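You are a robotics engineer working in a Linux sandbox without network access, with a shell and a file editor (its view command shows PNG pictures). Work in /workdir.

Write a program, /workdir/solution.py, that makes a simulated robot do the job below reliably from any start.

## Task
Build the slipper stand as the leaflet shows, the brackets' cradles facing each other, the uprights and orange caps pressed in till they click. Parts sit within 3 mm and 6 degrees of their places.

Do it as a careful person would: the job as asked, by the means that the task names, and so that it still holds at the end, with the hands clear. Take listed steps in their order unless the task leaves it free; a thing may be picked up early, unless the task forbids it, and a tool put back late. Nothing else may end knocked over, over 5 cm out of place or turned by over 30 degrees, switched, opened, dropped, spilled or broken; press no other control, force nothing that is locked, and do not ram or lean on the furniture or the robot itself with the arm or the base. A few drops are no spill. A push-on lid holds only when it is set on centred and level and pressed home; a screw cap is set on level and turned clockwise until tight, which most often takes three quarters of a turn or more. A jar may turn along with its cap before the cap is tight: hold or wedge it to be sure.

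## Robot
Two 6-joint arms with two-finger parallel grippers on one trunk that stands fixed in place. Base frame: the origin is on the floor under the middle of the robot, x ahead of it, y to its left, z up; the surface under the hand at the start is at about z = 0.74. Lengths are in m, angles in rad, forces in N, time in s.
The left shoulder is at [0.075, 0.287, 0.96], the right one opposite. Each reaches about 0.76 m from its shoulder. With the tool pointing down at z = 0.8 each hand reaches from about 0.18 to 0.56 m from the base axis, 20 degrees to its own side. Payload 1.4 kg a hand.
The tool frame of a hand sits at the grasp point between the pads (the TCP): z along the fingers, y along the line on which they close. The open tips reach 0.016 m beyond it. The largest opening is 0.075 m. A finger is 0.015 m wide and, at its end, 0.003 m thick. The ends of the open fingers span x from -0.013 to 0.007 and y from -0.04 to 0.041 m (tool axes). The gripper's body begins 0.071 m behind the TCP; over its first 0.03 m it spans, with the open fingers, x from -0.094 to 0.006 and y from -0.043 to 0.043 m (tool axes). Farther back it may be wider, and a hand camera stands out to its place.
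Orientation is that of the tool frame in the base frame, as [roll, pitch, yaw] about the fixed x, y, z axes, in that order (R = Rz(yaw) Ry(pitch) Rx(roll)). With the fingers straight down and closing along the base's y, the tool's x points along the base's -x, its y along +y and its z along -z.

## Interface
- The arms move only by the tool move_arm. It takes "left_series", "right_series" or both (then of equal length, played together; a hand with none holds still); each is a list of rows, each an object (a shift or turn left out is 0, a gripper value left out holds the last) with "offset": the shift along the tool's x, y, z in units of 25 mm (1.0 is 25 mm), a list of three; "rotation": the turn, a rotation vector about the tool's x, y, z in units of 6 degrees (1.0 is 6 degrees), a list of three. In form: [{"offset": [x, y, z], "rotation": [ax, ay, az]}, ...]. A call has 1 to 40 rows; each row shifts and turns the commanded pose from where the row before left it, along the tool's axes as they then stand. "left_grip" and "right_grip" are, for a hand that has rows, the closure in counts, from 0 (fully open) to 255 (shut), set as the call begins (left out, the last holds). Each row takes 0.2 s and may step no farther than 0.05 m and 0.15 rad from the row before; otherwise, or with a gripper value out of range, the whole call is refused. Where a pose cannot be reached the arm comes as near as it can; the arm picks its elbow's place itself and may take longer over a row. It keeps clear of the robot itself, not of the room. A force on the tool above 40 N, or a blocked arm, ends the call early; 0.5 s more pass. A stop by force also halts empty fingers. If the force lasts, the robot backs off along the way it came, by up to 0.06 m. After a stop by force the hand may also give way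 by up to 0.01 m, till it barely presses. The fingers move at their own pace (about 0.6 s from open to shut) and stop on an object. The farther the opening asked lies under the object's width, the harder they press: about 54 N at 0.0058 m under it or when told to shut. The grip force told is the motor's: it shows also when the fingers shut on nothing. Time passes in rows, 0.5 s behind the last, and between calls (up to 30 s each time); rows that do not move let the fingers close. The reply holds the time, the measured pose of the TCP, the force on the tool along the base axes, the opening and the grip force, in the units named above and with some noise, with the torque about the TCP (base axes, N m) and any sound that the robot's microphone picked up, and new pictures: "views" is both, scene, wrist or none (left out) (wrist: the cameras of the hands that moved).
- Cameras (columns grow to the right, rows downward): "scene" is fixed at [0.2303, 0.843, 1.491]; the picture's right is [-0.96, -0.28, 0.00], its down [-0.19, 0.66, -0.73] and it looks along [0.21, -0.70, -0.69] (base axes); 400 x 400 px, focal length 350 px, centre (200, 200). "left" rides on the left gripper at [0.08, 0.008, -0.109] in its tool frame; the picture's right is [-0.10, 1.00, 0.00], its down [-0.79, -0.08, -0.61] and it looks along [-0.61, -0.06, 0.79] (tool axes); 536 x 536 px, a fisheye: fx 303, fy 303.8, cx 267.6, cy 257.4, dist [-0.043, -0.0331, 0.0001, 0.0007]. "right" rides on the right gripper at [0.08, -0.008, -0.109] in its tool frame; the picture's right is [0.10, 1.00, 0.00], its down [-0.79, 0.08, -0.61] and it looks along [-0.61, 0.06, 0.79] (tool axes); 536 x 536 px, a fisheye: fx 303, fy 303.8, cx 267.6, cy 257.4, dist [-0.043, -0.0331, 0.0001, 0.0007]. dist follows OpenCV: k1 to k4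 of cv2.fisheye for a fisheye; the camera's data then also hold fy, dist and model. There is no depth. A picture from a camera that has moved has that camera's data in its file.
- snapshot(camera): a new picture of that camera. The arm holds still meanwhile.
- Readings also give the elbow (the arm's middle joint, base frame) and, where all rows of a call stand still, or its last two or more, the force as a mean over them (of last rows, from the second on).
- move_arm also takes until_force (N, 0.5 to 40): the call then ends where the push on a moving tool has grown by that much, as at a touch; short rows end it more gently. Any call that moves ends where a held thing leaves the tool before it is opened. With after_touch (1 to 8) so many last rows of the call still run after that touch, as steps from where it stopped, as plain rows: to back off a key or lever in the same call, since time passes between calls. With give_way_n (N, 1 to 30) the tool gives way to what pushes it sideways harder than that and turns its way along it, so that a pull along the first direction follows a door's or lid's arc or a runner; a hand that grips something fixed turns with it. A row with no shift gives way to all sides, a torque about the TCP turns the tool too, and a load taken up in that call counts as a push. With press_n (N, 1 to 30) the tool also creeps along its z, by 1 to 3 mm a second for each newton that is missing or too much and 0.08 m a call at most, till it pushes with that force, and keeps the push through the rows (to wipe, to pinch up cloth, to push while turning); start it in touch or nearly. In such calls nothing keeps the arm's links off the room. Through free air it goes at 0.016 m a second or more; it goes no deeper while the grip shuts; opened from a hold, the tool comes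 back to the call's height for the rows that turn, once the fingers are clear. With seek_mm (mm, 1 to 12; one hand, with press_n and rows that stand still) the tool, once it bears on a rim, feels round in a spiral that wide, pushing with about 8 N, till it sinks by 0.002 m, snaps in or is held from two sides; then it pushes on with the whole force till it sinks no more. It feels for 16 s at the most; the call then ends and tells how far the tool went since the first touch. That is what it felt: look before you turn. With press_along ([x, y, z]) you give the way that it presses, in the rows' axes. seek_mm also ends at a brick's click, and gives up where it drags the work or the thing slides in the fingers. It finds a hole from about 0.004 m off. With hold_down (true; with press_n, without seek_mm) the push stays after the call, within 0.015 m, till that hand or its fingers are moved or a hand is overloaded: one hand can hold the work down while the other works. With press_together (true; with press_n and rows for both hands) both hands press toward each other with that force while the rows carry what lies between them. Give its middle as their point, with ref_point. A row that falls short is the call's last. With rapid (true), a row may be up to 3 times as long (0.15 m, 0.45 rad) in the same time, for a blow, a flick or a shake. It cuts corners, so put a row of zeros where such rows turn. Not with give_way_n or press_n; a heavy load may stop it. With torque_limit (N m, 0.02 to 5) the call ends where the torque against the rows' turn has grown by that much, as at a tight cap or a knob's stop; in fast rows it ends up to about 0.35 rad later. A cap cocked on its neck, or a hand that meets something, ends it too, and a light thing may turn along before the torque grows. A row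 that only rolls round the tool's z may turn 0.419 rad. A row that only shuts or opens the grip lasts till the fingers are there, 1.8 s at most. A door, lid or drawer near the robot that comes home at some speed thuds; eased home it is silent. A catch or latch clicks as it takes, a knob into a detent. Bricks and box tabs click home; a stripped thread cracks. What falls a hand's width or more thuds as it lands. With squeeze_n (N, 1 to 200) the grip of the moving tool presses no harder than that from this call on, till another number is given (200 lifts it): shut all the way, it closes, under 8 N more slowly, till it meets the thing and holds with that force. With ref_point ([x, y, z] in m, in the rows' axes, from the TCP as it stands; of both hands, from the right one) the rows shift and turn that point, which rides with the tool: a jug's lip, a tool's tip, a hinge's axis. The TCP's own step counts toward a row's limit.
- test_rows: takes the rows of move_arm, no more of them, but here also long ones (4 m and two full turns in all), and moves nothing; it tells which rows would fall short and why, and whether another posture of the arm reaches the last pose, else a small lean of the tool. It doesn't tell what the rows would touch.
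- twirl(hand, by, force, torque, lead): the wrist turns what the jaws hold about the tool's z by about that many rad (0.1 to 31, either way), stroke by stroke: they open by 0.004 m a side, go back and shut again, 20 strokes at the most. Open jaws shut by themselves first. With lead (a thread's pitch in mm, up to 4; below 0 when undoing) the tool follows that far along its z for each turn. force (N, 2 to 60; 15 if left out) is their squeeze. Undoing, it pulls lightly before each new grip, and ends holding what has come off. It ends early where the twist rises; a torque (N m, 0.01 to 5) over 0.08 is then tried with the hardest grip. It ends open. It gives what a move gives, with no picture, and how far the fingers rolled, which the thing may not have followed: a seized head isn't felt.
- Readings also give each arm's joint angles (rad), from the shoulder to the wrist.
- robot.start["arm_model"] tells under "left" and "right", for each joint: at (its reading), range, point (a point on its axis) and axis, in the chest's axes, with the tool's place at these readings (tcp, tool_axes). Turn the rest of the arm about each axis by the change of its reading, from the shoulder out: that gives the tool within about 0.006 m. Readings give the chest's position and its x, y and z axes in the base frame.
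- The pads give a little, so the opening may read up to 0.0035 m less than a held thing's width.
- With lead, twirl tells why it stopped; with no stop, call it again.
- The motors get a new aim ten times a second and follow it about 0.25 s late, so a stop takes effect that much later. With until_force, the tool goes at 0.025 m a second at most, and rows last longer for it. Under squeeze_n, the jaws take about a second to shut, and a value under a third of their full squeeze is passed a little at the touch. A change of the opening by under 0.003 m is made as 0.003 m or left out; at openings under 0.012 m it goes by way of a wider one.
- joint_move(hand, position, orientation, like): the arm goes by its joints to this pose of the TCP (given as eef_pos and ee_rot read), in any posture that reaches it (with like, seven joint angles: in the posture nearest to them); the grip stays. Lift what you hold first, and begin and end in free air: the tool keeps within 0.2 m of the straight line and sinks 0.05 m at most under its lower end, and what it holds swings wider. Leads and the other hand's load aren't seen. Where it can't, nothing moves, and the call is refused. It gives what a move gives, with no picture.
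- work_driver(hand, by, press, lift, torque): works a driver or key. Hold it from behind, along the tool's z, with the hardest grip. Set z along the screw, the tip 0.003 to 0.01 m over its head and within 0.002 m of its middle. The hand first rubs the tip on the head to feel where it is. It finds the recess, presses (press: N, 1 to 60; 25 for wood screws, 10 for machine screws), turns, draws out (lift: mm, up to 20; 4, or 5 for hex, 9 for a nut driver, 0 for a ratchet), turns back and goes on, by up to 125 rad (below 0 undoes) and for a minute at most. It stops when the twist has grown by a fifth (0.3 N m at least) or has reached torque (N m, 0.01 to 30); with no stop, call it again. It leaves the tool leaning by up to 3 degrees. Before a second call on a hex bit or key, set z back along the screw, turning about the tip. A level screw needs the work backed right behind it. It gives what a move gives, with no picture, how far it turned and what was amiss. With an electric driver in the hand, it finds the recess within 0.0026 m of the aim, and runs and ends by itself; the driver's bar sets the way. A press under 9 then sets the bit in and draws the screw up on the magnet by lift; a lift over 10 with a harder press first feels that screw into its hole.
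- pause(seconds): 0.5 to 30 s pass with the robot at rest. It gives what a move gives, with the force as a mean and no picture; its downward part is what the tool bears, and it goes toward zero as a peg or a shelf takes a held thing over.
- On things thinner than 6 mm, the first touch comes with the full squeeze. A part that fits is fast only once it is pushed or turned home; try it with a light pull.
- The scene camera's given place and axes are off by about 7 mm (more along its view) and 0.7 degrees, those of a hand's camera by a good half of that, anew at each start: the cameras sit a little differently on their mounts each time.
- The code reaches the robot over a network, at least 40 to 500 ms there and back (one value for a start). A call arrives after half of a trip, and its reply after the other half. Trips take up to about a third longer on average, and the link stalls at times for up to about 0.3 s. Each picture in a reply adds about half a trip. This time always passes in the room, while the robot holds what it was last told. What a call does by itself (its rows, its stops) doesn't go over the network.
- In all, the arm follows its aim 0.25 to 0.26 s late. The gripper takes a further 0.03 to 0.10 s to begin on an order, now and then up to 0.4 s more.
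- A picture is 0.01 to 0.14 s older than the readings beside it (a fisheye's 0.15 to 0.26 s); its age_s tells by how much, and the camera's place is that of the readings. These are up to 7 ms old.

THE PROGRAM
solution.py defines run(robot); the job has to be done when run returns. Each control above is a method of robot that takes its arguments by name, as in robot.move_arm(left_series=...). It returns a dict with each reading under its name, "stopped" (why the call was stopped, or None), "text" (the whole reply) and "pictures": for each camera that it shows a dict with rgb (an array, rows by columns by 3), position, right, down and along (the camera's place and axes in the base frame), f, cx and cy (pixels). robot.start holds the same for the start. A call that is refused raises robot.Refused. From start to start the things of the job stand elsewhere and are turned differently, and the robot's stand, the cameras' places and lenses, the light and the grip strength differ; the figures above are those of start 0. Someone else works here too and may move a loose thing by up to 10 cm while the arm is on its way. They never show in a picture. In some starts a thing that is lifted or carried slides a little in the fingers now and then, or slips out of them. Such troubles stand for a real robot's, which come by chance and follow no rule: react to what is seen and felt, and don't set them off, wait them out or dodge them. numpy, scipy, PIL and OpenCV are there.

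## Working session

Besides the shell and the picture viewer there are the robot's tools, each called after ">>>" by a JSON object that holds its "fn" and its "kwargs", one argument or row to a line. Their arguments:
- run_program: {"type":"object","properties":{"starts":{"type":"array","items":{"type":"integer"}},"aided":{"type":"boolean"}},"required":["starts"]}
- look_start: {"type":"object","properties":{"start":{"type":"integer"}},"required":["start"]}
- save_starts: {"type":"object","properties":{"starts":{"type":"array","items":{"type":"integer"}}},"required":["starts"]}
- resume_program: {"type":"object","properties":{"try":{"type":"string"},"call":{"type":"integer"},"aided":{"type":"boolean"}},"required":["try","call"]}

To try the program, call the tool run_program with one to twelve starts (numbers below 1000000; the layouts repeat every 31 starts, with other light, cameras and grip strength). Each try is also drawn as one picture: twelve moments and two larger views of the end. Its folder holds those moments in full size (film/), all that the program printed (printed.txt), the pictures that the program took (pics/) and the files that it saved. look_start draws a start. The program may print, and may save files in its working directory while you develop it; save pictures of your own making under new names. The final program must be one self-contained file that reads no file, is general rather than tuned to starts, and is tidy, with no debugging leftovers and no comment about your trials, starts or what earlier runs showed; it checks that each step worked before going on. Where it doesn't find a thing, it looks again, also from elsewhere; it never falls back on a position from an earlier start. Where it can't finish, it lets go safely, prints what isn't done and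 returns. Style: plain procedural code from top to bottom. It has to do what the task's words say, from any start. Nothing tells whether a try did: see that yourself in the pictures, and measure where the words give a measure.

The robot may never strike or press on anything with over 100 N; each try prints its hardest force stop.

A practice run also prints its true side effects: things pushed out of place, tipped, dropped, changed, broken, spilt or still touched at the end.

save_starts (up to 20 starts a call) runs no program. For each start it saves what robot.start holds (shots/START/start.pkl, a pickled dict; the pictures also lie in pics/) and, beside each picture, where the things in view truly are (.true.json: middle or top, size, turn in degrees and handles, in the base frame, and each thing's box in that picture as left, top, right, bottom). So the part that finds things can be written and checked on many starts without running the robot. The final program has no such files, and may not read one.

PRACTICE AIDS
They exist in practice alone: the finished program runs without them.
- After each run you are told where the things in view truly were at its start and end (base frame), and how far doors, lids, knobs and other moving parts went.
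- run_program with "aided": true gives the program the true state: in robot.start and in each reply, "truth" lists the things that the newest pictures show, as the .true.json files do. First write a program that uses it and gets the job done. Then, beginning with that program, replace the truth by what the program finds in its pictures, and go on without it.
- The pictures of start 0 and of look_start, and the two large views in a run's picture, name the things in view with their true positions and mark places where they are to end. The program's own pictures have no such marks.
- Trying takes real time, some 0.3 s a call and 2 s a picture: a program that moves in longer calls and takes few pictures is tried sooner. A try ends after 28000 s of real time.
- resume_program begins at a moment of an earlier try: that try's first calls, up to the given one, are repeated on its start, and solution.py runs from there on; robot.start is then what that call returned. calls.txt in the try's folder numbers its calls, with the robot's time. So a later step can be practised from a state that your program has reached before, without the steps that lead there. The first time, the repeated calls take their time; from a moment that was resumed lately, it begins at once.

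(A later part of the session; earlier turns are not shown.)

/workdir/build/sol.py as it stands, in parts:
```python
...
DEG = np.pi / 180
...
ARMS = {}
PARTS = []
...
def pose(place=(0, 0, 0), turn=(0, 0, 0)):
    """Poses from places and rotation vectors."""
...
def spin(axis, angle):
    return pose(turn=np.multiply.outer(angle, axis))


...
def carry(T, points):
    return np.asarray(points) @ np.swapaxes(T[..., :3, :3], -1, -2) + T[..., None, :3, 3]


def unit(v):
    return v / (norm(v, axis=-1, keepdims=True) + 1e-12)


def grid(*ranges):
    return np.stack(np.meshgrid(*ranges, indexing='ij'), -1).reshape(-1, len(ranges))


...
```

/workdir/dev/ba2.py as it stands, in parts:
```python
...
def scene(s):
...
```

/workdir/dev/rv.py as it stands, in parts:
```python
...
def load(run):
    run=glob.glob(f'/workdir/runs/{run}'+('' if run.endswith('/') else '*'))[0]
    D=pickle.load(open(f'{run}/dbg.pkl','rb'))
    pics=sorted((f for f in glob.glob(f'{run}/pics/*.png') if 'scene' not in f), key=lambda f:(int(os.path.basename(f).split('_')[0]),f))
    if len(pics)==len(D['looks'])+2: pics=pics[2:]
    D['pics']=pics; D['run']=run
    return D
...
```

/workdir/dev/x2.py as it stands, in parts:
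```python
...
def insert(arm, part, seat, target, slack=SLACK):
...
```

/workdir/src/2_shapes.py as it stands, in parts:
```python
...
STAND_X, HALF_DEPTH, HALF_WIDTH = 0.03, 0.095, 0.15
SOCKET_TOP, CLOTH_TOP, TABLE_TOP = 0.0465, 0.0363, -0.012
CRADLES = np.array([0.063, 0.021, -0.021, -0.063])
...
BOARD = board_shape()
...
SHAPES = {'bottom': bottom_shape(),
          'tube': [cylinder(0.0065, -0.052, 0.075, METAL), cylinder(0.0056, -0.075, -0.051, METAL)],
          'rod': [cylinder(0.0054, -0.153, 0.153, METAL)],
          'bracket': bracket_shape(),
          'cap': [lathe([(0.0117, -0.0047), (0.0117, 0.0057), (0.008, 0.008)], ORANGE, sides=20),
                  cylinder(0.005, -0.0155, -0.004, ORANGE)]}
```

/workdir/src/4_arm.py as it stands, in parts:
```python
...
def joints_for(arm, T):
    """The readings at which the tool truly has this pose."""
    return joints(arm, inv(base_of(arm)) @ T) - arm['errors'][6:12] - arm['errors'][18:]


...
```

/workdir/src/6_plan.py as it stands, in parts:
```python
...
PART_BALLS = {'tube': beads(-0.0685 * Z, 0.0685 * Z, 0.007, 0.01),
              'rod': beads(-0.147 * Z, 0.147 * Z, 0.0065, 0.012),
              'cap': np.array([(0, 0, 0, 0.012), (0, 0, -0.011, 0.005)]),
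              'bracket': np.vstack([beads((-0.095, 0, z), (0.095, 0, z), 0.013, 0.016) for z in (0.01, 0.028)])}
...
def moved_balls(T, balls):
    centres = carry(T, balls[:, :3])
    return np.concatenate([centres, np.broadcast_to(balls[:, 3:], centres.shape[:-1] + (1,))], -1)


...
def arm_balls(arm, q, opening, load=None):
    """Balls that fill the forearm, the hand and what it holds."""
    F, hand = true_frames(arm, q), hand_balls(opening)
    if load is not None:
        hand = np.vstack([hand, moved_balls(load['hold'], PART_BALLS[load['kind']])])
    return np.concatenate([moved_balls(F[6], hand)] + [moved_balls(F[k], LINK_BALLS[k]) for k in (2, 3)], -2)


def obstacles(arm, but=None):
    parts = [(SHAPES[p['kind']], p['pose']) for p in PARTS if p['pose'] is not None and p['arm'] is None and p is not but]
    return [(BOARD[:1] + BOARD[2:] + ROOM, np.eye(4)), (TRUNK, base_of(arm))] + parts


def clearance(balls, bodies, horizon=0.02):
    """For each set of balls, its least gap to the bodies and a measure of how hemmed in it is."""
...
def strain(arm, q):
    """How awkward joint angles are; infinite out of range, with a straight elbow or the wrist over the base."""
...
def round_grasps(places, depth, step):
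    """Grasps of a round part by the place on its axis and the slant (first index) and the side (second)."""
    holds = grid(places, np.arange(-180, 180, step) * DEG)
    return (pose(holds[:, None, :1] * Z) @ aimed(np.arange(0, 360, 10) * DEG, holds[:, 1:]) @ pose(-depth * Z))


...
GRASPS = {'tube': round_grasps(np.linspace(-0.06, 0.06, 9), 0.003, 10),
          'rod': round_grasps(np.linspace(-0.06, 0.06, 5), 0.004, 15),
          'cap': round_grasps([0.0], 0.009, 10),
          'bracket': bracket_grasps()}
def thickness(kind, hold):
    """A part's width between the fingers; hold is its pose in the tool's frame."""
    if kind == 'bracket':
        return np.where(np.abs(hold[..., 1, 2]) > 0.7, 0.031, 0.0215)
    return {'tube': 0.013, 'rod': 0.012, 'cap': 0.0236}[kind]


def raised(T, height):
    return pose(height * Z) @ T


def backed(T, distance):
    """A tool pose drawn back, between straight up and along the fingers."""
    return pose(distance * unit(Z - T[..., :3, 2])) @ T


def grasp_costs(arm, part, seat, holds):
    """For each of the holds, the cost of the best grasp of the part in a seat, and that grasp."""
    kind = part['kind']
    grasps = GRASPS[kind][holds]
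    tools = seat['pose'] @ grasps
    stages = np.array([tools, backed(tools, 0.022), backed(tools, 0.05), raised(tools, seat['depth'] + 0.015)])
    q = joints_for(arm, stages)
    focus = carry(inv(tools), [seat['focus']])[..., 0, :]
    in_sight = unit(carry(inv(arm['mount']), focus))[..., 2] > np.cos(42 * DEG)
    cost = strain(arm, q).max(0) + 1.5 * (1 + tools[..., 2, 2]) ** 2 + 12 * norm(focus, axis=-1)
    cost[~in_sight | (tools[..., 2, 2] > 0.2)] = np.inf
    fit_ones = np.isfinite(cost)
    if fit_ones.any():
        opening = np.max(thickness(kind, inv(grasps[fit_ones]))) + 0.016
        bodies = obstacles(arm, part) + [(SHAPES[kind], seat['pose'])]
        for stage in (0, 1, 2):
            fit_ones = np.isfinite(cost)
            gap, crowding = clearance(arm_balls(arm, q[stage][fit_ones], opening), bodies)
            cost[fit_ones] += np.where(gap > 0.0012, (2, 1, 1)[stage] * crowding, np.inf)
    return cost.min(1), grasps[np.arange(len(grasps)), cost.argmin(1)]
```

```bash
cd /workdir; for f in dev/dbg.py dev/mk.sh dev/st.py dev/rv.py dev/util.py dev/u5.py dev/x3.py dev/x2.py; do echo "#### $f"; cat $f; done; ls runs
```

```text
#### dev/dbg.py


# ================================================================ DEV ONLY
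import copy, pickle, time, functools, traceback
np.set_printoptions(precision=1, suppress=True, linewidth=220)
DBG = dict(n=0, t=0.0, looks=[], calls=[], checks={})
def six(T): return untwist(T) * np.r_[[1000] * 3, [1 / DEG] * 3]
def mm(v): return np.asarray(v) * np.r_[[1000] * 3, [1 / DEG] * 3][:len(v)]
LOG = []
def say(*a): LOG.append(' '.join(['[%d %.0fs]' % (DBG['n'], DBG['t'])] + [str(x) for x in a]))
def snapshot_state():
    robots = {h: a.pop('robot') for h, a in ARMS.items()}
    extra = {k: globals()[k] for k in ('SEATS', 'VIEWS', 'HOME') if k in globals() and k != 'VIEWS'}
    s = pickle.dumps((ARMS, PARTS, extra))
    for h, r in robots.items(): ARMS[h]['robot'] = r
    return s
def restore_state(s, robot):
    a, p, extra = pickle.loads(s)
    ARMS.clear(); ARMS.update(a); PARTS[:] = p
    for k, v in extra.items():
        g = globals()[k]; g.clear(); (g.update if isinstance(g, dict) else g.extend)(v)
    for arm in ARMS.values(): arm['robot'] = robot
def checkpoint(name):
    DBG['checks'][name] = (DBG['n'], snapshot_state()); say('CHECKPOINT', name)
class Proxy:
    def __init__(s, r): s.r = r; s.start = r.start; s.Refused = r.Refused
    def __getattr__(s, name):
        def call(**k):
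            rep = getattr(s.r, name)(**k); DBG['n'] += 1; DBG['t'] = rep.get('time_s', DBG['t'])
            DBG['calls'].append((DBG['n'], name, {a: b for a, b in rep.items() if a not in ('pictures',)},
                                 {h: (a['aim'].copy(), a['sense'].copy()) for h, a in ARMS.items()}))
            if 'truth' in rep: DBG['truth'] = rep['truth']
            tail = [l for l in rep['text'].split('\n') if l and not l.startswith(('left_', 'right_', 'time_s', 'chest', 'left joints', 'right joints', 'stops so far'))]
            if name != 'snapshot' and tail: say('TEXT', name, ' / '.join(tail)[:300])
            return rep
        return call
def wrap(name):
    def deco(f):
        old = globals()[name]; globals()[name] = functools.partial(f, old); return f
    return deco
@wrap('locate')
def _locate(old, arm, view, watched=()):
    DBG['looks'].append((DBG['n'], arm['hand'], snapshot_state(), [p['number'] for p in watched]))
    ps = [PARTS[0]] + [p for p in PARTS[1:] if p['pose'] is not None and (p['arm'] is arm or any(p is w for w in watched))]
    was = [(p['pose'] if p['arm'] is None else p['hold']).copy() for p in ps]
    before = tool_of(arm); ok = old(arm, view, watched)
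    def diff(a, b): return mm(np.r_[b[:3, 3] - a[:3, 3], untwist(b @ inv(a))[3:]])
    say('look', arm['hand'], ok, '%.2f' % view['share'], 'jump', -mm(miss_of(arm, before, np.zeros(3)))[:3], 'stand', diff(was[0], ps[0]['pose'])[[0, 1, 5]],
        *['| %s%d %d/%d %s' % (p['kind'], p['number'], p['seen'][1], p['seen'][0], diff(w, p['pose'] if p['arm'] is None else p['hold'])) for p, w in zip(ps[1:], was[1:])])
    return ok
def dump():
    pickle.dump(DBG, open('dbg.pkl', 'wb')); open('log.txt', 'w').write('\n'.join(LOG) + '\n')
def truth_of(name):
    b = DBG.get('board')
    return [(mm(np.array(t['centre']) - b), t['yaw'], t['tilt']) for t in DBG.get('truth', []) if name in t['name']]
#### dev/mk.sh
#!/bin/bash
# usage: mk.sh [extra dev files] -> solution.py and build/sol.py
cd /workdir
cat src/*.py > build/sol.py
cat build/sol.py "$@" > solution.py
python -m py_compile solution.py && wc -l solution.py
#### dev/st.py
# st.py RUN checkpoint|look:N  -> dev/_state.py ; prints call number
import sys,pickle,glob,base64,zlib
run=glob.glob(f'/workdir/runs/{sys.argv[1]}*')[0]
D=pickle.load(open(run+'/dbg.pkl','rb')); key=sys.argv[2]
if key.startswith('look:'):
    n,_,s=[l for l in D['looks'] if l[0]==int(key[5:])][0]
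else: n,s=D['checks'][key]
open('/workdir/dev/_state.py','w').write('\nimport base64,zlib\nSTATE=zlib.decompress(base64.b64decode(%r))\nDBG["n"]=%d\nDBG["board"]=np.array(%r)\n'%(base64.b64encode(zlib.compress(s)),n,list(map(float,D.get('board',[0,0,0])))))
print(run.split('/')[-1],'call',n)
#### dev/rv.py
# review looks of a run
import sys; sys.path.insert(0,'/workdir/dev')
from util import *
from PIL import Image
import os
def load(run):
    run=glob.glob(f'/workdir/runs/{run}'+('' if run.endswith('/') else '*'))[0]
    D=pickle.load(open(f'{run}/dbg.pkl','rb'))
    pics=sorted((f for f in glob.glob(f'{run}/pics/*.png') if 'scene' not in f), key=lambda f:(int(os.path.basename(f).split('_')[0]),f))
    if len(pics)==len(D['looks'])+2: pics=pics[2:]
    D['pics']=pics; D['run']=run
    return D
def picture(f):
    j=json.load(open(f[:-4]+'.json')); j['rgb']=np.array(Image.open(f).convert('RGB')); return j
def restore(s):
    a,p,extra=pickle.loads(s); ARMS.clear(); ARMS.update(a); PARTS[:]=p
    for k,v in extra.items():
        g=getattr(sol,k); g.clear(); (g.update if isinstance(g,dict) else g.extend)(v)
def at(D,n,do=True,hand=None):
    """n: call number, or (None,k) for the k-th look"""
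    k=n[1] if isinstance(n,tuple) else [i for i,l in enumerate(D['looks']) if l[0]==n and hand in (None,l[1])][0]
    _,hand,s,w=D['looks'][k]; restore(s); f=D['pics'][k]; assert hand in f,(f,hand)
    v=new_view(picture(f)); arm=ARMS[hand]
    if do: v['sure']=locate(arm,v,[PARTS[i-1] for i in w])
    else: v['camera']=camera_of(arm,arm['q'])
    return arm,v
def crop(v,im,p,r,k):
    u=project(v,carry(inv(v['camera']),[p]))[0]; u=np.clip(u,r,536-r).astype(int)
    return im[(u[1]-r)*k:(u[1]+r)*k,(u[0]-r)*k:(u[0]+r)*k]
def plain(v,k,g=0.7):
    im=cv2.resize(v['rgb'][:,:,::-1].astype(np.uint8),None,fx=k,fy=k,interpolation=cv2.INTER_CUBIC)
    return ((im/255.)**g*255).astype(np.uint8)
#### dev/util.py
import sys,pickle,types,time,json,glob; sys.path.insert(0,'/workdir/build'); sys.path.insert(0,'/workdir/dev')
import sol
from sol import *
from zoom import zoom,tile
np.set_printoptions(precision=1,suppress=True,linewidth=200)
def truth(s):
    D={}
    for f in glob.glob(f'/workdir/shots/{s}/pics/*.true.json'):
        j=json.load(open(f)); L=j if isinstance(j,list) else j.get('things',j)
        for t in L: D[t['name'],tuple(t['centre'])]=t
    L=list(D.values())
    r=min((t for t in L if t['name']=='shelf rod'),key=lambda t:t['centre'][1])
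    return np.array(r['centre'])-[0,0.221,0.016],L
def overlay(view,bodies,use=None,k=2,g=0.7,found=True):
    im=cv2.resize(view['rgb'][:,:,::-1].astype(np.uint8),None,fx=k,fy=k,interpolation=cv2.INTER_CUBIC)
    im=((im/255.)**g*255).astype(np.uint8)
    E=expected_edges(view,bodies,use if use is not None else list(range(len(bodies))))
    off,w,_=find_edges(view,E,2.5)
    for u,o,ww in zip(E['pixels'],off,w):
        cv2.circle(im,tuple((((u+0.5)*k-0.5)*16).astype(int)),int(16*0.45*k),(0,255,0) if ww>0 and abs(o)<1 else (255,0,255),-1,cv2.LINE_AA,4)
    return im
def six(T): return untwist(T)*np.r_[[1000]*3,[1/DEG]*3]
#### dev/u5.py
import sys; sys.path.insert(0,'/workdir/dev')
from rv import *
def replay(run,verbose=True):
    D=load(run); Q=[]
    for l in D['looks']: Q.append(pickle.loads(l[2])[0][l[1]])
    restore(D['looks'][0][2])
    for a in ARMS.values(): a['doubt']=sol.FIRST_DOUBT; a['located']=False
    out=[]; views=[]
    for k,l in enumerate(D['looks']):
        arm=ARMS[l[1]]; q=Q[k]['q']
        kept=np.r_[np.ones(18),np.full(6,np.exp(-norm(q-arm['q'])/0.4))]
        arm.update(q=q,width=Q[k]['width'],errors=arm['errors']*kept,doubt=arm['doubt']*np.outer(kept,kept)+np.diag(np.pad(BACKLASH,(18,0))**2*(1-kept**2)))
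        v=new_view(picture(D['pics'][k])); t=time.process_time(); measure_mount(arm,v); b=tool_of(arm); ok=v['sure']=locate(arm,v)
        v['hand']=hand_bodies(arm); views.append(v)
        out.append('%s%.2f/%.0f/%.1fs'%('' if ok else 'FAIL',v['share'],1000*norm(tool_of(arm)[:3,3]-b[:3,3]),time.process_time()-t))
    if verbose: print(run,' '.join(out),six(PARTS[0]['pose'])[[0,1,5]])
    return views
if __name__=='__main__':
  for run in sorted(glob.glob('/workdir/runs/009*')): replay(run.split('/')[-1]+'/')
#### dev/x3.py
def run(robot):
    robot = Proxy(robot)
    try:
        for h in ('left', 'right'): ARMS[h] = new_arm(robot, h)
        new_part('bottom', pose(STAND_X * X))
        for x, y in HOLDERS: new_part('tube', pose((x, y, 0.075)))
        for y in FORKS: new_part('rod', pose((0, y, 0.016), Y * np.pi / 2))
        board, score = find_board(*scene_picture(robot.start)); say('board', six(board), score)
        for arm in ARMS.values(): arm['board'] = board
        for arm in ARMS.values(): park(arm); say('parked', arm['parked'])
        board2, score2 = find_board(*scene_picture(robot.snapshot(camera='scene'))); say('board', six(board2), score2)
        for arm in ARMS.values(): arm['board'] = board2
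        L, R = ARMS['left'], ARMS['right']
        for arm, point, dist, op in ((L, (0, 0.2, 0), 0.33, 0.075), (L, (0, 0.33, 0), 0.25, 0.03), (L, (-0.065, 0.15, 0.046), 0.16, 0.03), (L, (0.125, 0.15, 0.046), 0.17, 0.03),
                                     (R, (0, -0.18, 0), 0.33, 0.075), (R, (-0.08, -0.36, 0), 0.3, 0.03), (R, (0.1, -0.33, 0), 0.3, 0.075), (R, (-0.065, -0.18, 0.04), 0.17, 0.03), (R, (0.1, -0.2, 0.04), 0.17, 0.03)):
            c, T = viewpoint(arm, np.array(point), dist)
            if not np.isfinite(c): say('no viewpoint', point); continue
            say('travel', '%.1f' % c, travel(arm, T, op), mm(miss_of(arm, T, np.zeros(3))))
            v = look(arm); measure_mount(arm, v); say('mount', arm['errors'][12:18] * 1000)
        for arm in ARMS.values(): say('errors', arm['errors'] * 1000, 'lag', arm['lag'].ravel() * 1000)
    except Exception: traceback.print_exc(); print(traceback.format_exc())
    dump()
#### dev/x2.py
def refit(arm, view, part, doubt, reaches=(7, 4, 2.5, 2.5)):
    k = 1 + [p is part for p in PARTS].index(True)
    T = place_of(part)
    pivot = pose(T[:3, 3]) if part['arm'] is None else tool_of(arm)
    shift, after, count, share = fit(view, bodies_seen_by(arm), [k], pivot, doubt, reaches)
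    T = pivot @ twist(shift) @ inv(pivot) @ T
    say('refit', part['kind'], 'held' if part['arm'] else '', count, '%.2f' % share, mm(shift), '+-', mm(np.sqrt(np.diag(after))))
    if share > 0.5:
        if part['arm'] is None: part['pose'] = T
        else: part['hold'] = inv(pivot) @ T
    return share > 0.5
@wrap('nudge')
def _nudge(old, arm, miss, point, slack):
    a0, q0 = arm['aim'].copy(), arm['q'].copy(); r = old(arm, miss, point, slack)
    say('  nudge', mm(miss), 'daim', ((arm['aim'] - a0) * 1000).round().astype(int), 'dq', ((arm['q'] - q0) * 1000).round().astype(int), 'F', arm['force'])
    return r
def start_up(robot):
    for h in ('left', 'right'): ARMS[h] = new_arm(robot, h)
    board, _ = find_board(new_view(robot.start['pictures']['scene']))
    for x, y in HOLDERS: PARTS.append(dict(kind='tube', pose=pose((x, y, 0.075)), arm=None, done=False))
    PARTS.append(dict(kind='bracket', pose=pose((0.035, -0.215, 0)), arm=None, done=False))
    PARTS.append(dict(kind='bracket', pose=pose((0.035, -0.275, 0), Z * np.pi), arm=None, done=False))
    for y in FORKS: PARTS.append(dict(kind='rod', pose=pose((0, y, 0.016), Y * np.pi / 2), arm=None, done=False))
    DBG['truth'] = robot.start['truth']
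    rod = min((t for t in DBG['truth'] if 'rod' in t['name']), key=lambda t: t['centre'][1])
    DBG['board'] = np.array(rod['centre']) - (0, 0.221, 0.016)
    for c, _, _ in truth_of('cap'): PARTS.append(dict(kind='cap', pose=pose(c / 1000 * (1, 1, 0) + 0.0155 * Z), arm=None, done=False))
    for h, arm in ARMS.items():
        arm['board'] = board; v = new_view(robot.start['pictures'][h]); measure_mount(arm, v); locate(arm, v)
    for h, side in (('left', 1), ('right', -1)):
        arm = ARMS[h]
        for y, pitch, yaw, op in ((0.28, 20, 0, 0.075), (0.12, 35, -25, 0.03)):
            p = carry(base_of(arm), [(0.40, 0, 0)])[0] * X + (0, side * y, 0.22)
            say('travel', travel(arm, pose(p) @ aimed(side * yaw * DEG, pitch * DEG), op))
            v = look(arm); say('mount', measure_mount(arm, v), arm['errors'][12:18] * 1000)
        say('errors', arm['errors'] * 1000, 'lag', arm['lag'] * 1000)
def choose(arm, part, seat):
    n = len(GRASPS[part['kind']]); T = part['pose']
    here = dict(pose=T, depth=0.02, focus=carry(T, [seat['tip']])[0] if part['kind'] == 'tube' else T[:3, 3])
    t = time.time(); cb, gb = grasp_costs(arm, part, seat, np.arange(n)); ok = np.flatnonzero(np.isfinite(cb))
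    if not len(ok): return np.inf, None, None
    ca, ga = grasp_costs(arm, part, here, ok); k = (ca + cb[ok]).argmin()
    say('choose %.1f %.1f %.1fs' % (ca[k], cb[ok][k], time.time() - t), six(ga[k]))
    return (ca + cb[ok])[k], ga[k], gb[ok][k]
SLACK = np.r_[0.0006, 0.0006, 0.001, 1 * DEG, 1 * DEG, 2 * DEG]
def pick(arm, part, grasp, rise):
    w = float(thickness(part['kind'], inv(grasp)))
    say('travel', travel(arm, backed(part['pose'] @ grasp, 0.05), w + 0.016), mm(miss_of(arm, backed(part['pose'] @ grasp, 0.05), np.zeros(3))))
    flat = spread((3, 3, 0.3), (0.3, 0.3, 2 if part['kind'] in ('bracket', 'rod') else 0.01))
    refit(arm, look(arm), part, flat)
    glide(arm, backed(part['pose'] @ grasp, 0.02)); say('glide', mm(miss_of(arm, backed(part['pose'] @ grasp, 0.02), np.zeros(3))))
    refit(arm, look(arm), part, flat)
    goal = part['pose'] @ grasp
    settle(arm, backed(goal, 0.008), np.zeros(3), 2 * SLACK); settle(arm, goal, np.zeros(3), SLACK * 1.5)
    say('at grasp', mm(miss_of(arm, goal, np.zeros(3))))
    send(arm, [arm['aim']] * 3, 0)
    hold = inv(tool_of(arm)) @ part['pose']; say('closed', arm['width'], mm(miss_of(arm, goal, np.zeros(3))), arm['force'])
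    e = untwist(hold @ grasp); e[[1, 3, 5]] = 0
    part.update(arm=arm, hold=twist(e) @ inv(grasp)); arm['held'] = part
    glide(arm, raised(tool_of(arm), rise + 0.015), 0.008); say('lifted', arm['width'], arm['force'])
    refit(arm, look(arm), part, spread((1.5, 0.4, 1.5), (0.7, 2, 0.7)))
def push(arm, force, point):
    J = jacobian(arm, arm['q'], point); tau = J[:3].T @ force
    sense = np.clip(tau / STIFFNESS / 0.01, -1, 1); arm['sense'] = sense
    return send(arm, np.linspace(arm['aim'], arm['q'] + tau / STIFFNESS + lag_of(arm, sense), 3)[1:])
def insert(arm, part, seat, target, slack=SLACK):
    goal = lambda h: raised(target, seat['depth'] + h) @ inv(part['hold'])
    tip = lambda: carry(part['hold'], [seat['tip']])[0]
    say('travel', travel(arm, goal(0.018)), mm(miss_of(arm, goal(0.018), tip())), arm['width'])
    refit(arm, look(arm), part, spread((1.5, 0.4, 1.5), (0.7, 2, 0.7)))
    settle(arm, goal(0.009), tip(), 2 * slack)
    refit(arm, look(arm), part, spread((1.5, 0.4, 1.5), (0.7, 2, 0.7)))
    settle(arm, goal(0.003), tip(), slack)
    for h in np.arange(-0.001, -seat['depth'] - 0.003, -0.004):
        m = miss_of(arm, goal(h), tip()); m[2] = max(m[2], -0.005)
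        nudge(arm, m, tip(), slack); m = miss_of(arm, goal(0), tip()); say('depth %.1f' % (m[2] * 1000), mm(m))
        if arm['force'][2] > 9: break
    return goal, tip
def release(arm, part):
    part.update(pose=place_of(part), arm=None); arm['held'] = None
    arm['sense'][:] = 0; send(arm, np.linspace(arm['aim'], arm['q'] + lag_of(arm, 0), 3)[1:]); say('relaxed', arm['force'])
    send(arm, [arm['aim']] * 2, arm['width'] + 0.016)
    glide(arm, backed(tool_of(arm), 0.05))
    refit(arm, look(arm), part, spread((2, 2, 4), (1, 1, 0.5)))
def socket(x, y, depth=0.03):
    T = pose((STAND_X + x * HALF_DEPTH, y * HALF_WIDTH, SOCKET_TOP - depth + 0.075))
    return dict(pose=T, depth=depth, tip=-0.075 * Z, focus=T[:3, 3] - 0.075 * Z)
def do_tube(arm, part, seat, press=True):
    c, ga, gb = choose(arm, part, seat)
    pick(arm, part, ga, 0.03 if part['pose'][2, 3] > 0.08 else 0.02)
    goal, tip = insert(arm, part, seat, seat['pose'] @ gb @ inv(ga))
    for f in (6, 10, 14, 18, 22, 26, 30) * press:
        push(arm, -f * Z, carry(tool_of(arm), [tip()])[0]); say('push', f, mm(miss_of(arm, goal(0), tip())), arm['force'])
        if 'click' in arm['text']: break
    refit(arm, look(arm), part, spread((2, 0.4, 2), (0.7, 2, 0.7)))
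    release(arm, part); part['done'] = press
    say('tube at', six(part['pose']), truth_of('tube'))

def run(robot):
    robot = Proxy(robot)
    try:
        restore_state(STATE, robot); arm = ARMS['right']; part = PARTS[0]; seat = socket(-1, -1)
        target = seat['pose'].copy(); T = place_of(part); target[:3, :3] = (spin(Z, untwist(T)[5]))[:3, :3]
        goal = lambda h: raised(target, seat['depth'] + h) @ inv(part['hold'])
        tip = lambda: carry(part['hold'], [seat['tip']])[0]
        for off in ((0, 0), (3, 0), (0, 3), (-3, 0), (0, -3), (-4, 4)):
            o = pose((off[0] / 1000, off[1] / 1000, 0)); say('=== OFFSET', off)
            refit(arm, look(arm), part, spread((1.5, 0.4, 1.5), (0.7, 2, 0.7)))
            settle(arm, o @ goal(0.004), tip(), SLACK * 1.5)
            refit(arm, look(arm), part, spread((1.5, 0.4, 1.5), (0.7, 2, 0.7)))
            say('before', mm(miss_of(arm, goal(0), tip())))
            down = -Z @ (base_of(arm) @ arm['command'])[:3, :3]
            take_reply(arm, robot.move_arm(right_series=[{}] * 2, press_n=8, seek_mm=5, press_along=down.tolist()))
            say('after', mm(miss_of(arm, goal(0), tip())), arm['force'], arm['stopped'])
            refit(arm, look(arm), part, spread((1.5, 0.4, 1.5), (0.7, 2, 0.7)))
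            say('seen', mm(miss_of(arm, goal(0), tip())))
            resync(arm); arm['sense'][:] = 0
            say('resynced', mm(miss_of(arm, goal(0), tip())), arm['force'])
            glide(arm, goal(0.015), 0.006)
            say('out', mm(miss_of(arm, goal(0), tip())), arm['force'])
    except Exception: traceback.print_exc(); print(traceback.format_exc())
    dump()
002_start1
004_start1
005_start11
006_start24
007_start1
008_start1
009_start0
009_start11
009_start12
009_start14
009_start15
009_start2
009_start22
009_start24
009_start26
009_start30
009_start8
009_start9
```

View /workdir/start0/pics/000_scene.png

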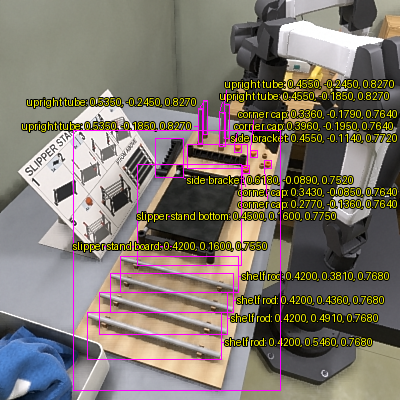

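```bash
cd /workdir && cat dev/zoom.py; dev/mk.sh; cat > dev/w1.py <<'EOF'
import sys; sys.path.insert(0,'/workdir/dev')
from rv import *
ims=[]
for s in (0,14,26):
    D=load(f'009_start{s}/')
    for k in (4,5,6):
        ims.append(cv2.imread(D['pics'][k]))
cv2.imwrite('/workdir/v/a.png',np.vstack([np.hstack(ims[i:i+3]) for i in (0,3,6)]))
EOF
python dev/w1.py; grep -n "" layouts.txt | head -5; cat runs/009_start0/log.txt | cut -c1-200 | head -50
```

```text
import sys,cv2,numpy as np
def zoom(f,crop,k=3,g=0.55):
    im=cv2.imread(f) if isinstance(f,str) else f[:,:,::-1]
    x0,y0,x1,y1=crop
    im=cv2.resize(im[y0:y1,x0:x1],None,fx=k,fy=k,interpolation=cv2.INTER_CUBIC)
    return ((im/255.)**g*255).astype(np.uint8)
def tile(ims,cols):
    H=max(i.shape[0] for i in ims);W=max(i.shape[1] for i in ims)
    M=np.zeros((H*((len(ims)+cols-1)//cols),W*cols,3),np.uint8)
    for k,i in enumerate(ims): M[(k//cols)*H:(k//cols)*H+i.shape[0],(k%cols)*W:(k%cols)*W+i.shape[1]]=i
    return M
937 solution.py
1:== start 0
2:   corner cap [0.024, 0.024, 0.024] (0.396 -0.195 0.764 y113 t0) (0.343 -0.085 0.764 y58 t180) (0.336 -0.179 0.764 y24 t0) (0.277 -0.136 0.764 y-152 t180)
3:   shelf rod [0.306, 0.012, 0.012] (0.420 0.381 0.768 y0 t8) (0.420 0.436 0.768 y0 t8) (0.420 0.491 0.768 y0 t8) (0.420 0.546 0.768 y0 t8)
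4:   side bracket [0.025, 0.214, 0.04] (0.618 -0.089 0.752 y5 t90) (0.455 -0.114 0.772 y90 t0)
5:   slipper stand board [0.88, 0.34, 0.03] (0.420 0.160 0.755 y-90 t0)cat: runs/009_start0/log.txt: No such file or directory
```

View /workdir/v/a.png

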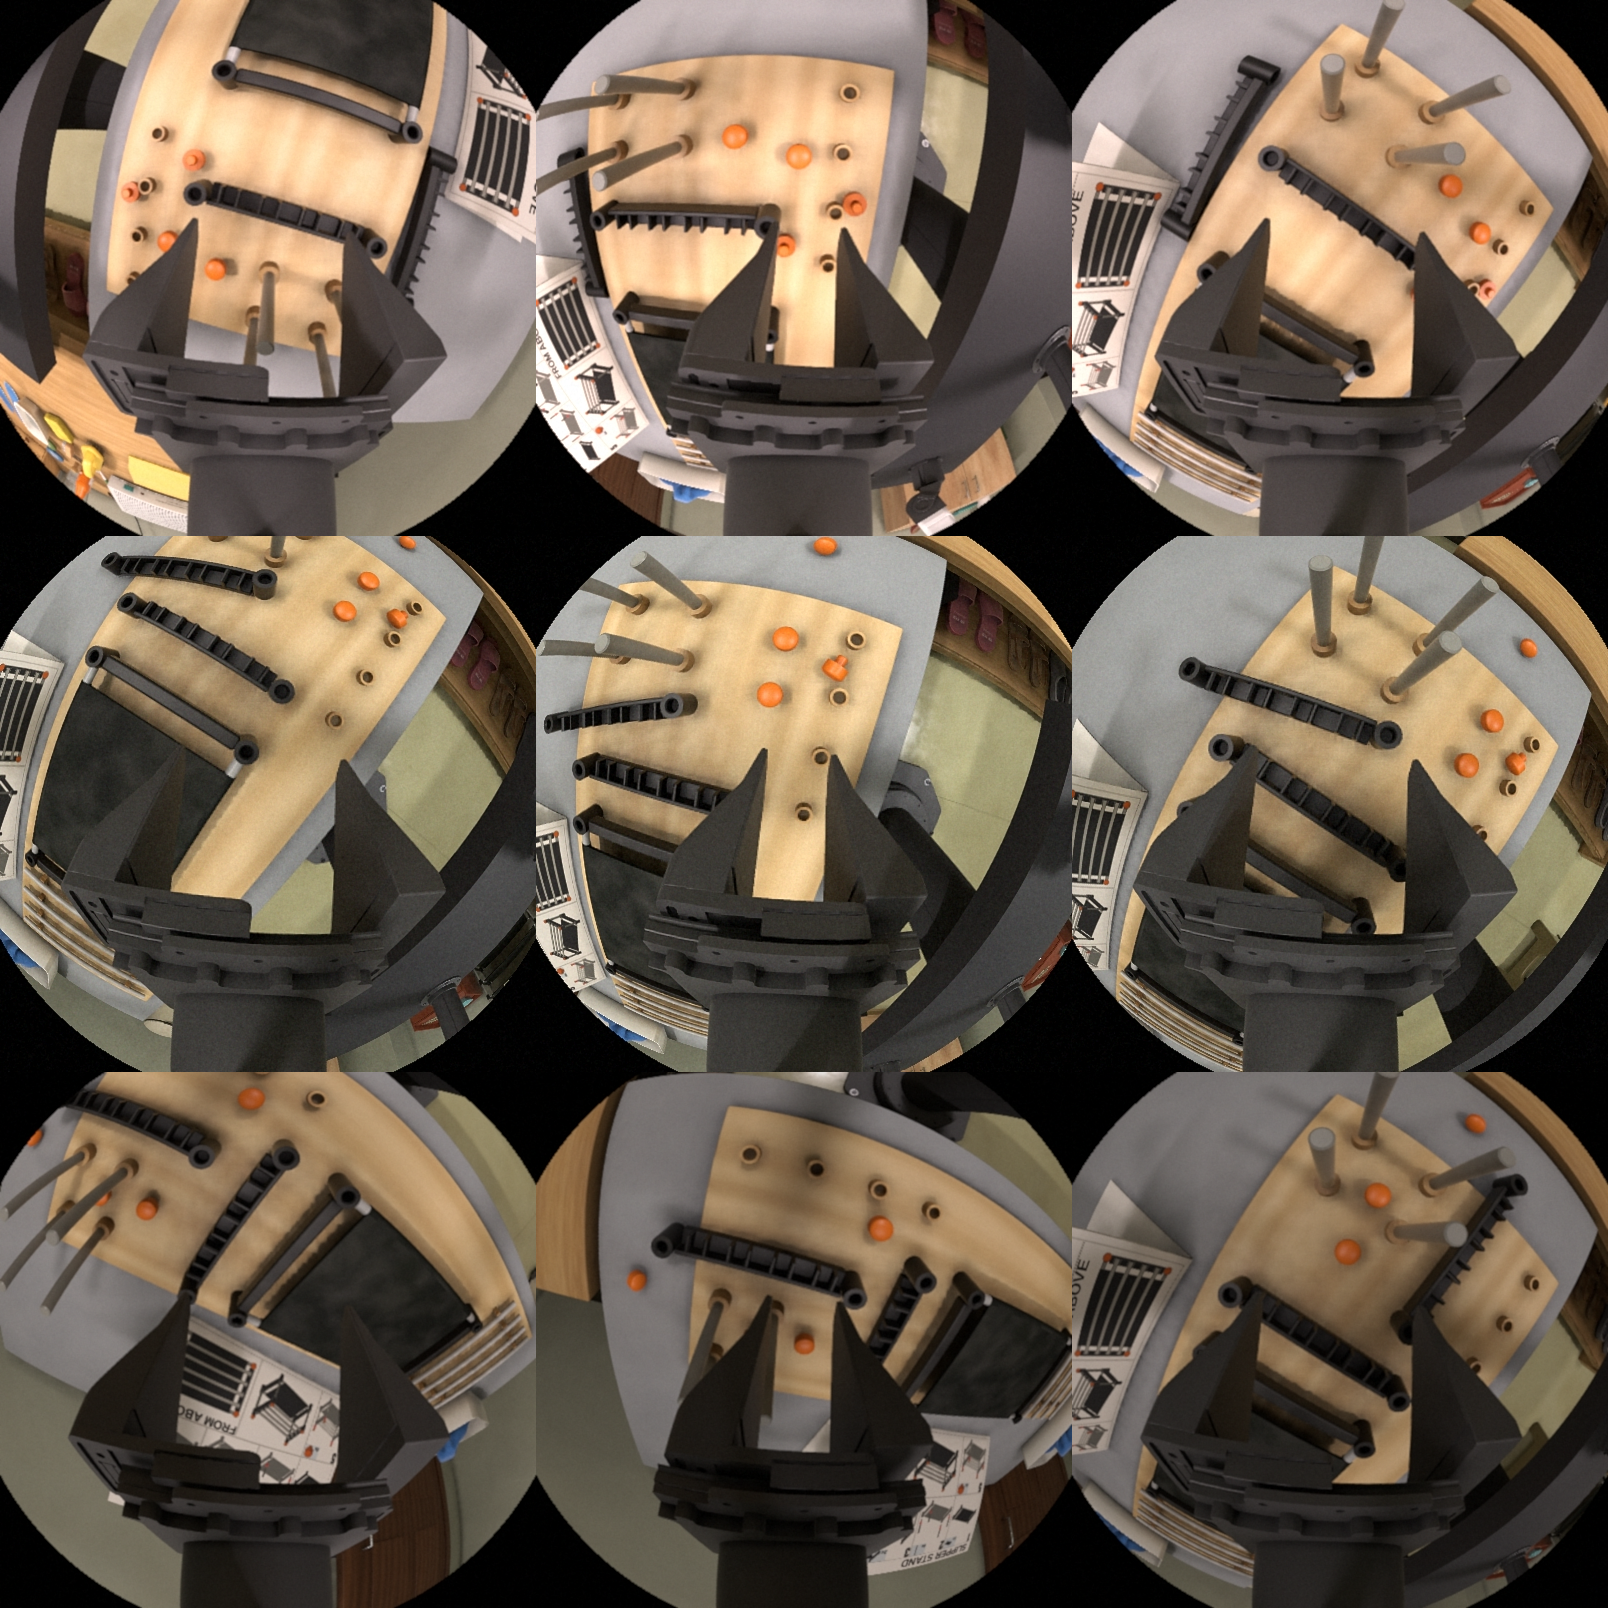

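```bash
cd /workdir && python - <<'EOF'
import re
s=open('src/6_plan.py').read()
i=s.index('def grasp_costs')
s=s[:i]+'''def grasp_costs(arm, part, seat, holds):
    """For each of the holds, the cost of the best grasp of the part in a seat, and that grasp."""
    kind, T = part['kind'], seat_pose(seat)
    grasps = GRASPS[kind][holds]
    tools, cost = T @ grasps, np.full(grasps.shape[:2], np.inf)
    tip = carry(inv(grasps[:, 0]), [TIPS[kind]])
    in_sight = unit(carry(inv(arm['mount']), tip))[..., 2] > np.cos((47 if seat['depth'] else 75) * DEG)
    good = in_sight & (tools[..., 2, 2] < 0.2)
    if good.any():
        cost[good] = 1.5 * (1 + tools[good][:, 2, 2]) ** 2 + strain(arm, joints_for(arm, tools[good]))
    cost += 12 * norm(tip, axis=-1)
    opening = thickness(kind, inv(grasps)).max() + 0.016
    bodies = obstacles(arm, part) + [(SHAPES[kind], T)]
    for way, weight in ((raised(tools, seat['depth'] + 0.02), 0), (backed(tools, 0.05), 1), (tools, 2),
                        (backed(tools, 0.022), 1)):
        good = np.isfinite(cost)
        if good.any():
            q = joints_for(arm, way[good])
            cost[good] += 0.2 * strain(arm, q)
            if weight:
                gap, crowding = clearance(arm_balls(arm, q, opening), bodies)
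                cost[good] += np.where(gap > 0.0012, weight * crowding, np.inf)
    return cost.min(1), grasps[np.arange(len(grasps)), cost.argmin(1)]


# ---------------------------------------------------------------- seats

def new_seat(T, depth=0, rides=False):
    """A place for a part, which goes in by depth from above. One that rides is given in the bottom's frame."""
    return dict(pose=T, depth=depth, rides=rides)


def seat_pose(seat):
    return PARTS[0]['pose'] @ seat['pose'] if seat['rides'] else seat['pose']


def final_seats(kind):
    """The places of a kind of part in the stand, in the order of work: left before right, far before near."""
    corners = grid([HALF_WIDTH, -HALF_WIDTH], [HALF_DEPTH, -HALF_DEPTH])[:, ::-1]
    places = {'tube': [pose((x, y, SOCKET_TOP - DEPTHS['tube'] + 0.075)) for x, y in corners],
              'bracket': [pose((0, HALF_WIDTH, BRACKET_Z)), pose((0, -HALF_WIDTH, BRACKET_Z), np.pi * Z)],
              'rod': [pose((x, 0, BRACKET_Z + 0.0217), X * np.pi / 2) for x in CRADLES],
              'cap': [pose((x, y, BRACKET_Z + 0.0452)) for x, y in corners]}
    return [new_seat(T, DEPTHS[kind], True) for T in places[kind]]


def half_way_seats(part):
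    """Free seats in which a part can be left, to be taken anew or by the other hand."""
    kind = part['kind']
    seats = [] if kind == 'rod' else final_seats(kind)
    if kind == 'bracket':
        seats += [new_seat(s['pose'] @ spin(Z, np.pi), s['depth'], True) for s in seats]
    others = [p['pose'][:3, 3] for p in PARTS if p is not part and p['pose'] is not None]
    seats = [s for s in seats if norm(others - seat_pose(s)[:3, 3], axis=1).min() > 0.02]
    spots = np.array([(-0.125, 0, 0), (-0.125, 0.09, 0), (-0.125, -0.09, 0), (0.03, -0.205, 0), (0, -0.27, 0),
                      (-0.04, -0.33, 0), (-0.05, -0.22, 0)])
    for rest in RESTS[kind][:{'tube': 0, 'rod': 1, 'bracket': 1, 'cap': 2}[kind]]:
        yaws = [0] if kind == 'cap' and rest[2, 2] > 0.9 else np.arange(0, 360, 45) * DEG
        places = np.concatenate([pose(spots, yaw * Z) @ rest for yaw in yaws])
        balls = moved_balls(places, PART_BALLS[kind])
        free = (np.abs(balls[..., 0]).max(1) < 0.165) & (clearance(balls, obstacles(part['arm'] or ARMS['left'], part)[1:]
                                                                  + [(BOARD[2:], np.eye(4))])[0] > 0.012)
        seats += [new_seat(T) for T in places[free]]
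    return seats


def next_move(part, goal):
    """The first of the moves that bring a part to its goal at the least cost: the cost of all, the arm, the
    grasp, the seat to which it goes and the grasp as it stands there."""
    holds = np.arange(len(GRASPS[part['kind']]))
    turns = [np.eye(4), spin(X, np.pi)] if part['kind'] == 'rod' else [np.eye(4)]
    starts = [new_seat(part['pose'] @ turn, 0.001) for turn in turns]
    seats = starts + [dict(goal, pose=goal['pose'] @ turn) for turn in turns]
    table = []
    for limit in (12, np.inf):
        table += [[grasp_costs(arm, part, seat, holds) for arm in ARMS.values()] for seat in seats[len(table):]]
        costs = np.array([[cost for cost, _ in row] for row in table])
        edges = (costs[:, None] + costs[None]).reshape(len(seats), len(seats), -1)
        steps = edges.min(2) + [5 + 100 * seat['depth'] for seat in seats]
        rest = np.full(len(seats), np.inf)
        rest[len(turns):2 * len(turns)] = 0
        for _ in range(3):
            rest[2 * len(turns):] = (steps + rest).min(1)[2 * len(turns):]
        total = (steps + rest)[:len(turns)]
        if total.min() < limit + 8:
            break
        seats = seats + half_way_seats(part) * (limit < np.inf)
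    a, b = np.unravel_index(total.argmin(), total.shape)
    hand, hold = divmod(edges[a, b].argmin(), len(holds))
    return total.min(), list(ARMS.values())[hand], turns[a], table[a][hand][1][hold], seats[b], table[b][hand][1][hold]
'''
s=s.replace("'rod': round_grasps(np.linspace(-0.06, 0.06, 5), 0.004, 15),","'rod': round_grasps(np.linspace(-0.1, -0.04, 4), 0.004, 10),")
open('src/6_plan.py','w').write(s)
s=open('src/2_shapes.py').read()
s=s.rstrip('\n')+'''
# The point of a part that goes into its seat first, how deep it goes, and the ways in which the part can rest.
TIPS = {'tube': -0.075 * Z, 'bracket': 0 * Z, 'rod': -0.153 * Z, 'cap': -0.0155 * Z}
DEPTHS = {'tube': 0.024, 'bracket': 0.022, 'rod': 0.0153, 'cap': 0.0108}
BRACKET_Z = SOCKET_TOP - DEPTHS['tube'] + 0.15 - DEPTHS['bracket']
RESTS = {kind: [pose(height * Z, axis * angle * DEG) for height, angle in rests] for kind, axis, rests in (
    ('tube', Y, [(0.0065, 90), (0.075, 0)]), ('rod', Y, [(0.006, 90)]),
    ('bracket', X, [(0, 0), (0.0117, -90), (0.0126, 90), (0.0405, 180)]),
    ('cap', Y, [(0.0155, 0), (0.0117, 90), (0.008, 180), (0.0126, 55)]))}


'''
open('src/2_shapes.py','w').write(s)
EOF
dev/mk.sh; grep -E "cap|bracket" layouts.txt | awk '{ $3="";$4="";$5=""; print}' | head -64 | cut -c1-170 | sed -n '1,8p;29,32p'; python - <<'EOF'
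import json,glob
j=json.load(open(glob.glob('/workdir/shots/15/pics/*scene.true.json')[0]))
L=j if isinstance(j,list) else j['things']
for t in L:
    if 'bracket' in t['name'] or 'cap' in t['name']: print(t)
EOF
```

```text
1013 solution.py
corner cap    (0.396 -0.195 0.764 y113 t0) (0.343 -0.085 0.764 y58 t180) (0.336 -0.179 0.764 y24 t0) (0.277 -0.136 0.764 y-152 t180)
side bracket    (0.618 -0.089 0.752 y5 t90) (0.455 -0.114 0.772 y90 t0)
corner cap    (0.317 -0.186 0.764 y38 t0) (0.404 -0.314 0.764 y-165 t0) (0.332 -0.363 0.764 y177 t0) (0.316 -0.293 0.764 y69 t0)
side bracket    (0.455 -0.155 0.772 y-90 t0) (0.455 -0.214 0.772 y90 t0)
corner cap    (0.343 -0.121 0.764 y-32 t0) (0.383 -0.208 0.764 y-115 t0) (0.398 -0.285 0.764 y45 t0) (0.328 -0.262 0.764 y35 t0)
side bracket    (0.238 -0.239 0.768 y8 t14) (0.455 -0.164 0.772 y90 t0)
corner cap    (0.452 -0.205 0.764 y76 t0) (0.402 -0.147 0.764 y57 t0) (0.444 -0.310 0.764 y150 t0) (0.354 -0.319 0.764 y76 t0)
side bracket    (0.505 -0.106 0.772 y-90 t0) (0.586 -0.165 0.770 y92 t1)
corner cap    (0.458 -0.375 0.764 y164 t0) (0.457 -0.320 0.764 y29 t0) (0.405 -0.362 0.764 y-11 t93) (0.453 -0.506 0.751 y-82 t55)
side bracket    (0.555 -0.206 0.772 y-90 t0) (0.631 -0.268 0.770 y104 t1)
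corner cap    (0.321 -0.360 0.764 y79 t0) (0.245 -0.275 0.768 y-90 t0) (0.256 -0.362 0.764 y-79 t0) (0.332 -0.407 0.764 y106 t0)
side bracket    (0.475 -0.466 0.752 y-87 t90) (0.405 -0.264 0.772 y90 t0)
{'name': 'side bracket', 'centre': [0.475, -0.466, 0.752], 'size': [0.025, 0.214, 0.04], 'yaw': -87.0, 'tilt': 90, 'foot_top_z': [0.74, 0.765], 'box': [248, 263, 316, 303]}
{'name': 'side bracket', 'centre': [0.405, -0.264, 0.772], 'size': [0.025, 0.214, 0.04], 'yaw': 90.0, 'tilt': 0, 'foot_top_z': [0.752, 0.792], 'box': [234, 225, 260, 244]}
{'name': 'corner cap', 'centre': [0.321, -0.36, 0.764], 'size': [0.024, 0.024, 0.024], 'yaw': 79.0, 'tilt': 0, 'foot_top_z': [0.752, 0.776]}
{'name': 'corner cap', 'centre': [0.245, -0.275, 0.768], 'size': [0.024, 0.024, 0.024], 'yaw': -90.0, 'tilt': 0, 'foot_top_z': [0.756, 0.78]}
{'name': 'corner cap', 'centre': [0.256, -0.362, 0.764], 'size': [0.024, 0.024, 0.024], 'yaw': -79.0, 'tilt': 0, 'foot_top_z': [0.752, 0.776]}
{'name': 'corner cap', 'centre': [0.332, -0.407, 0.764], 'size': [0.024, 0.024, 0.024], 'yaw': 106.0, 'tilt': 0, 'foot_top_z': [0.752, 0.776], 'box': [226, 278, 234, 287]}
```

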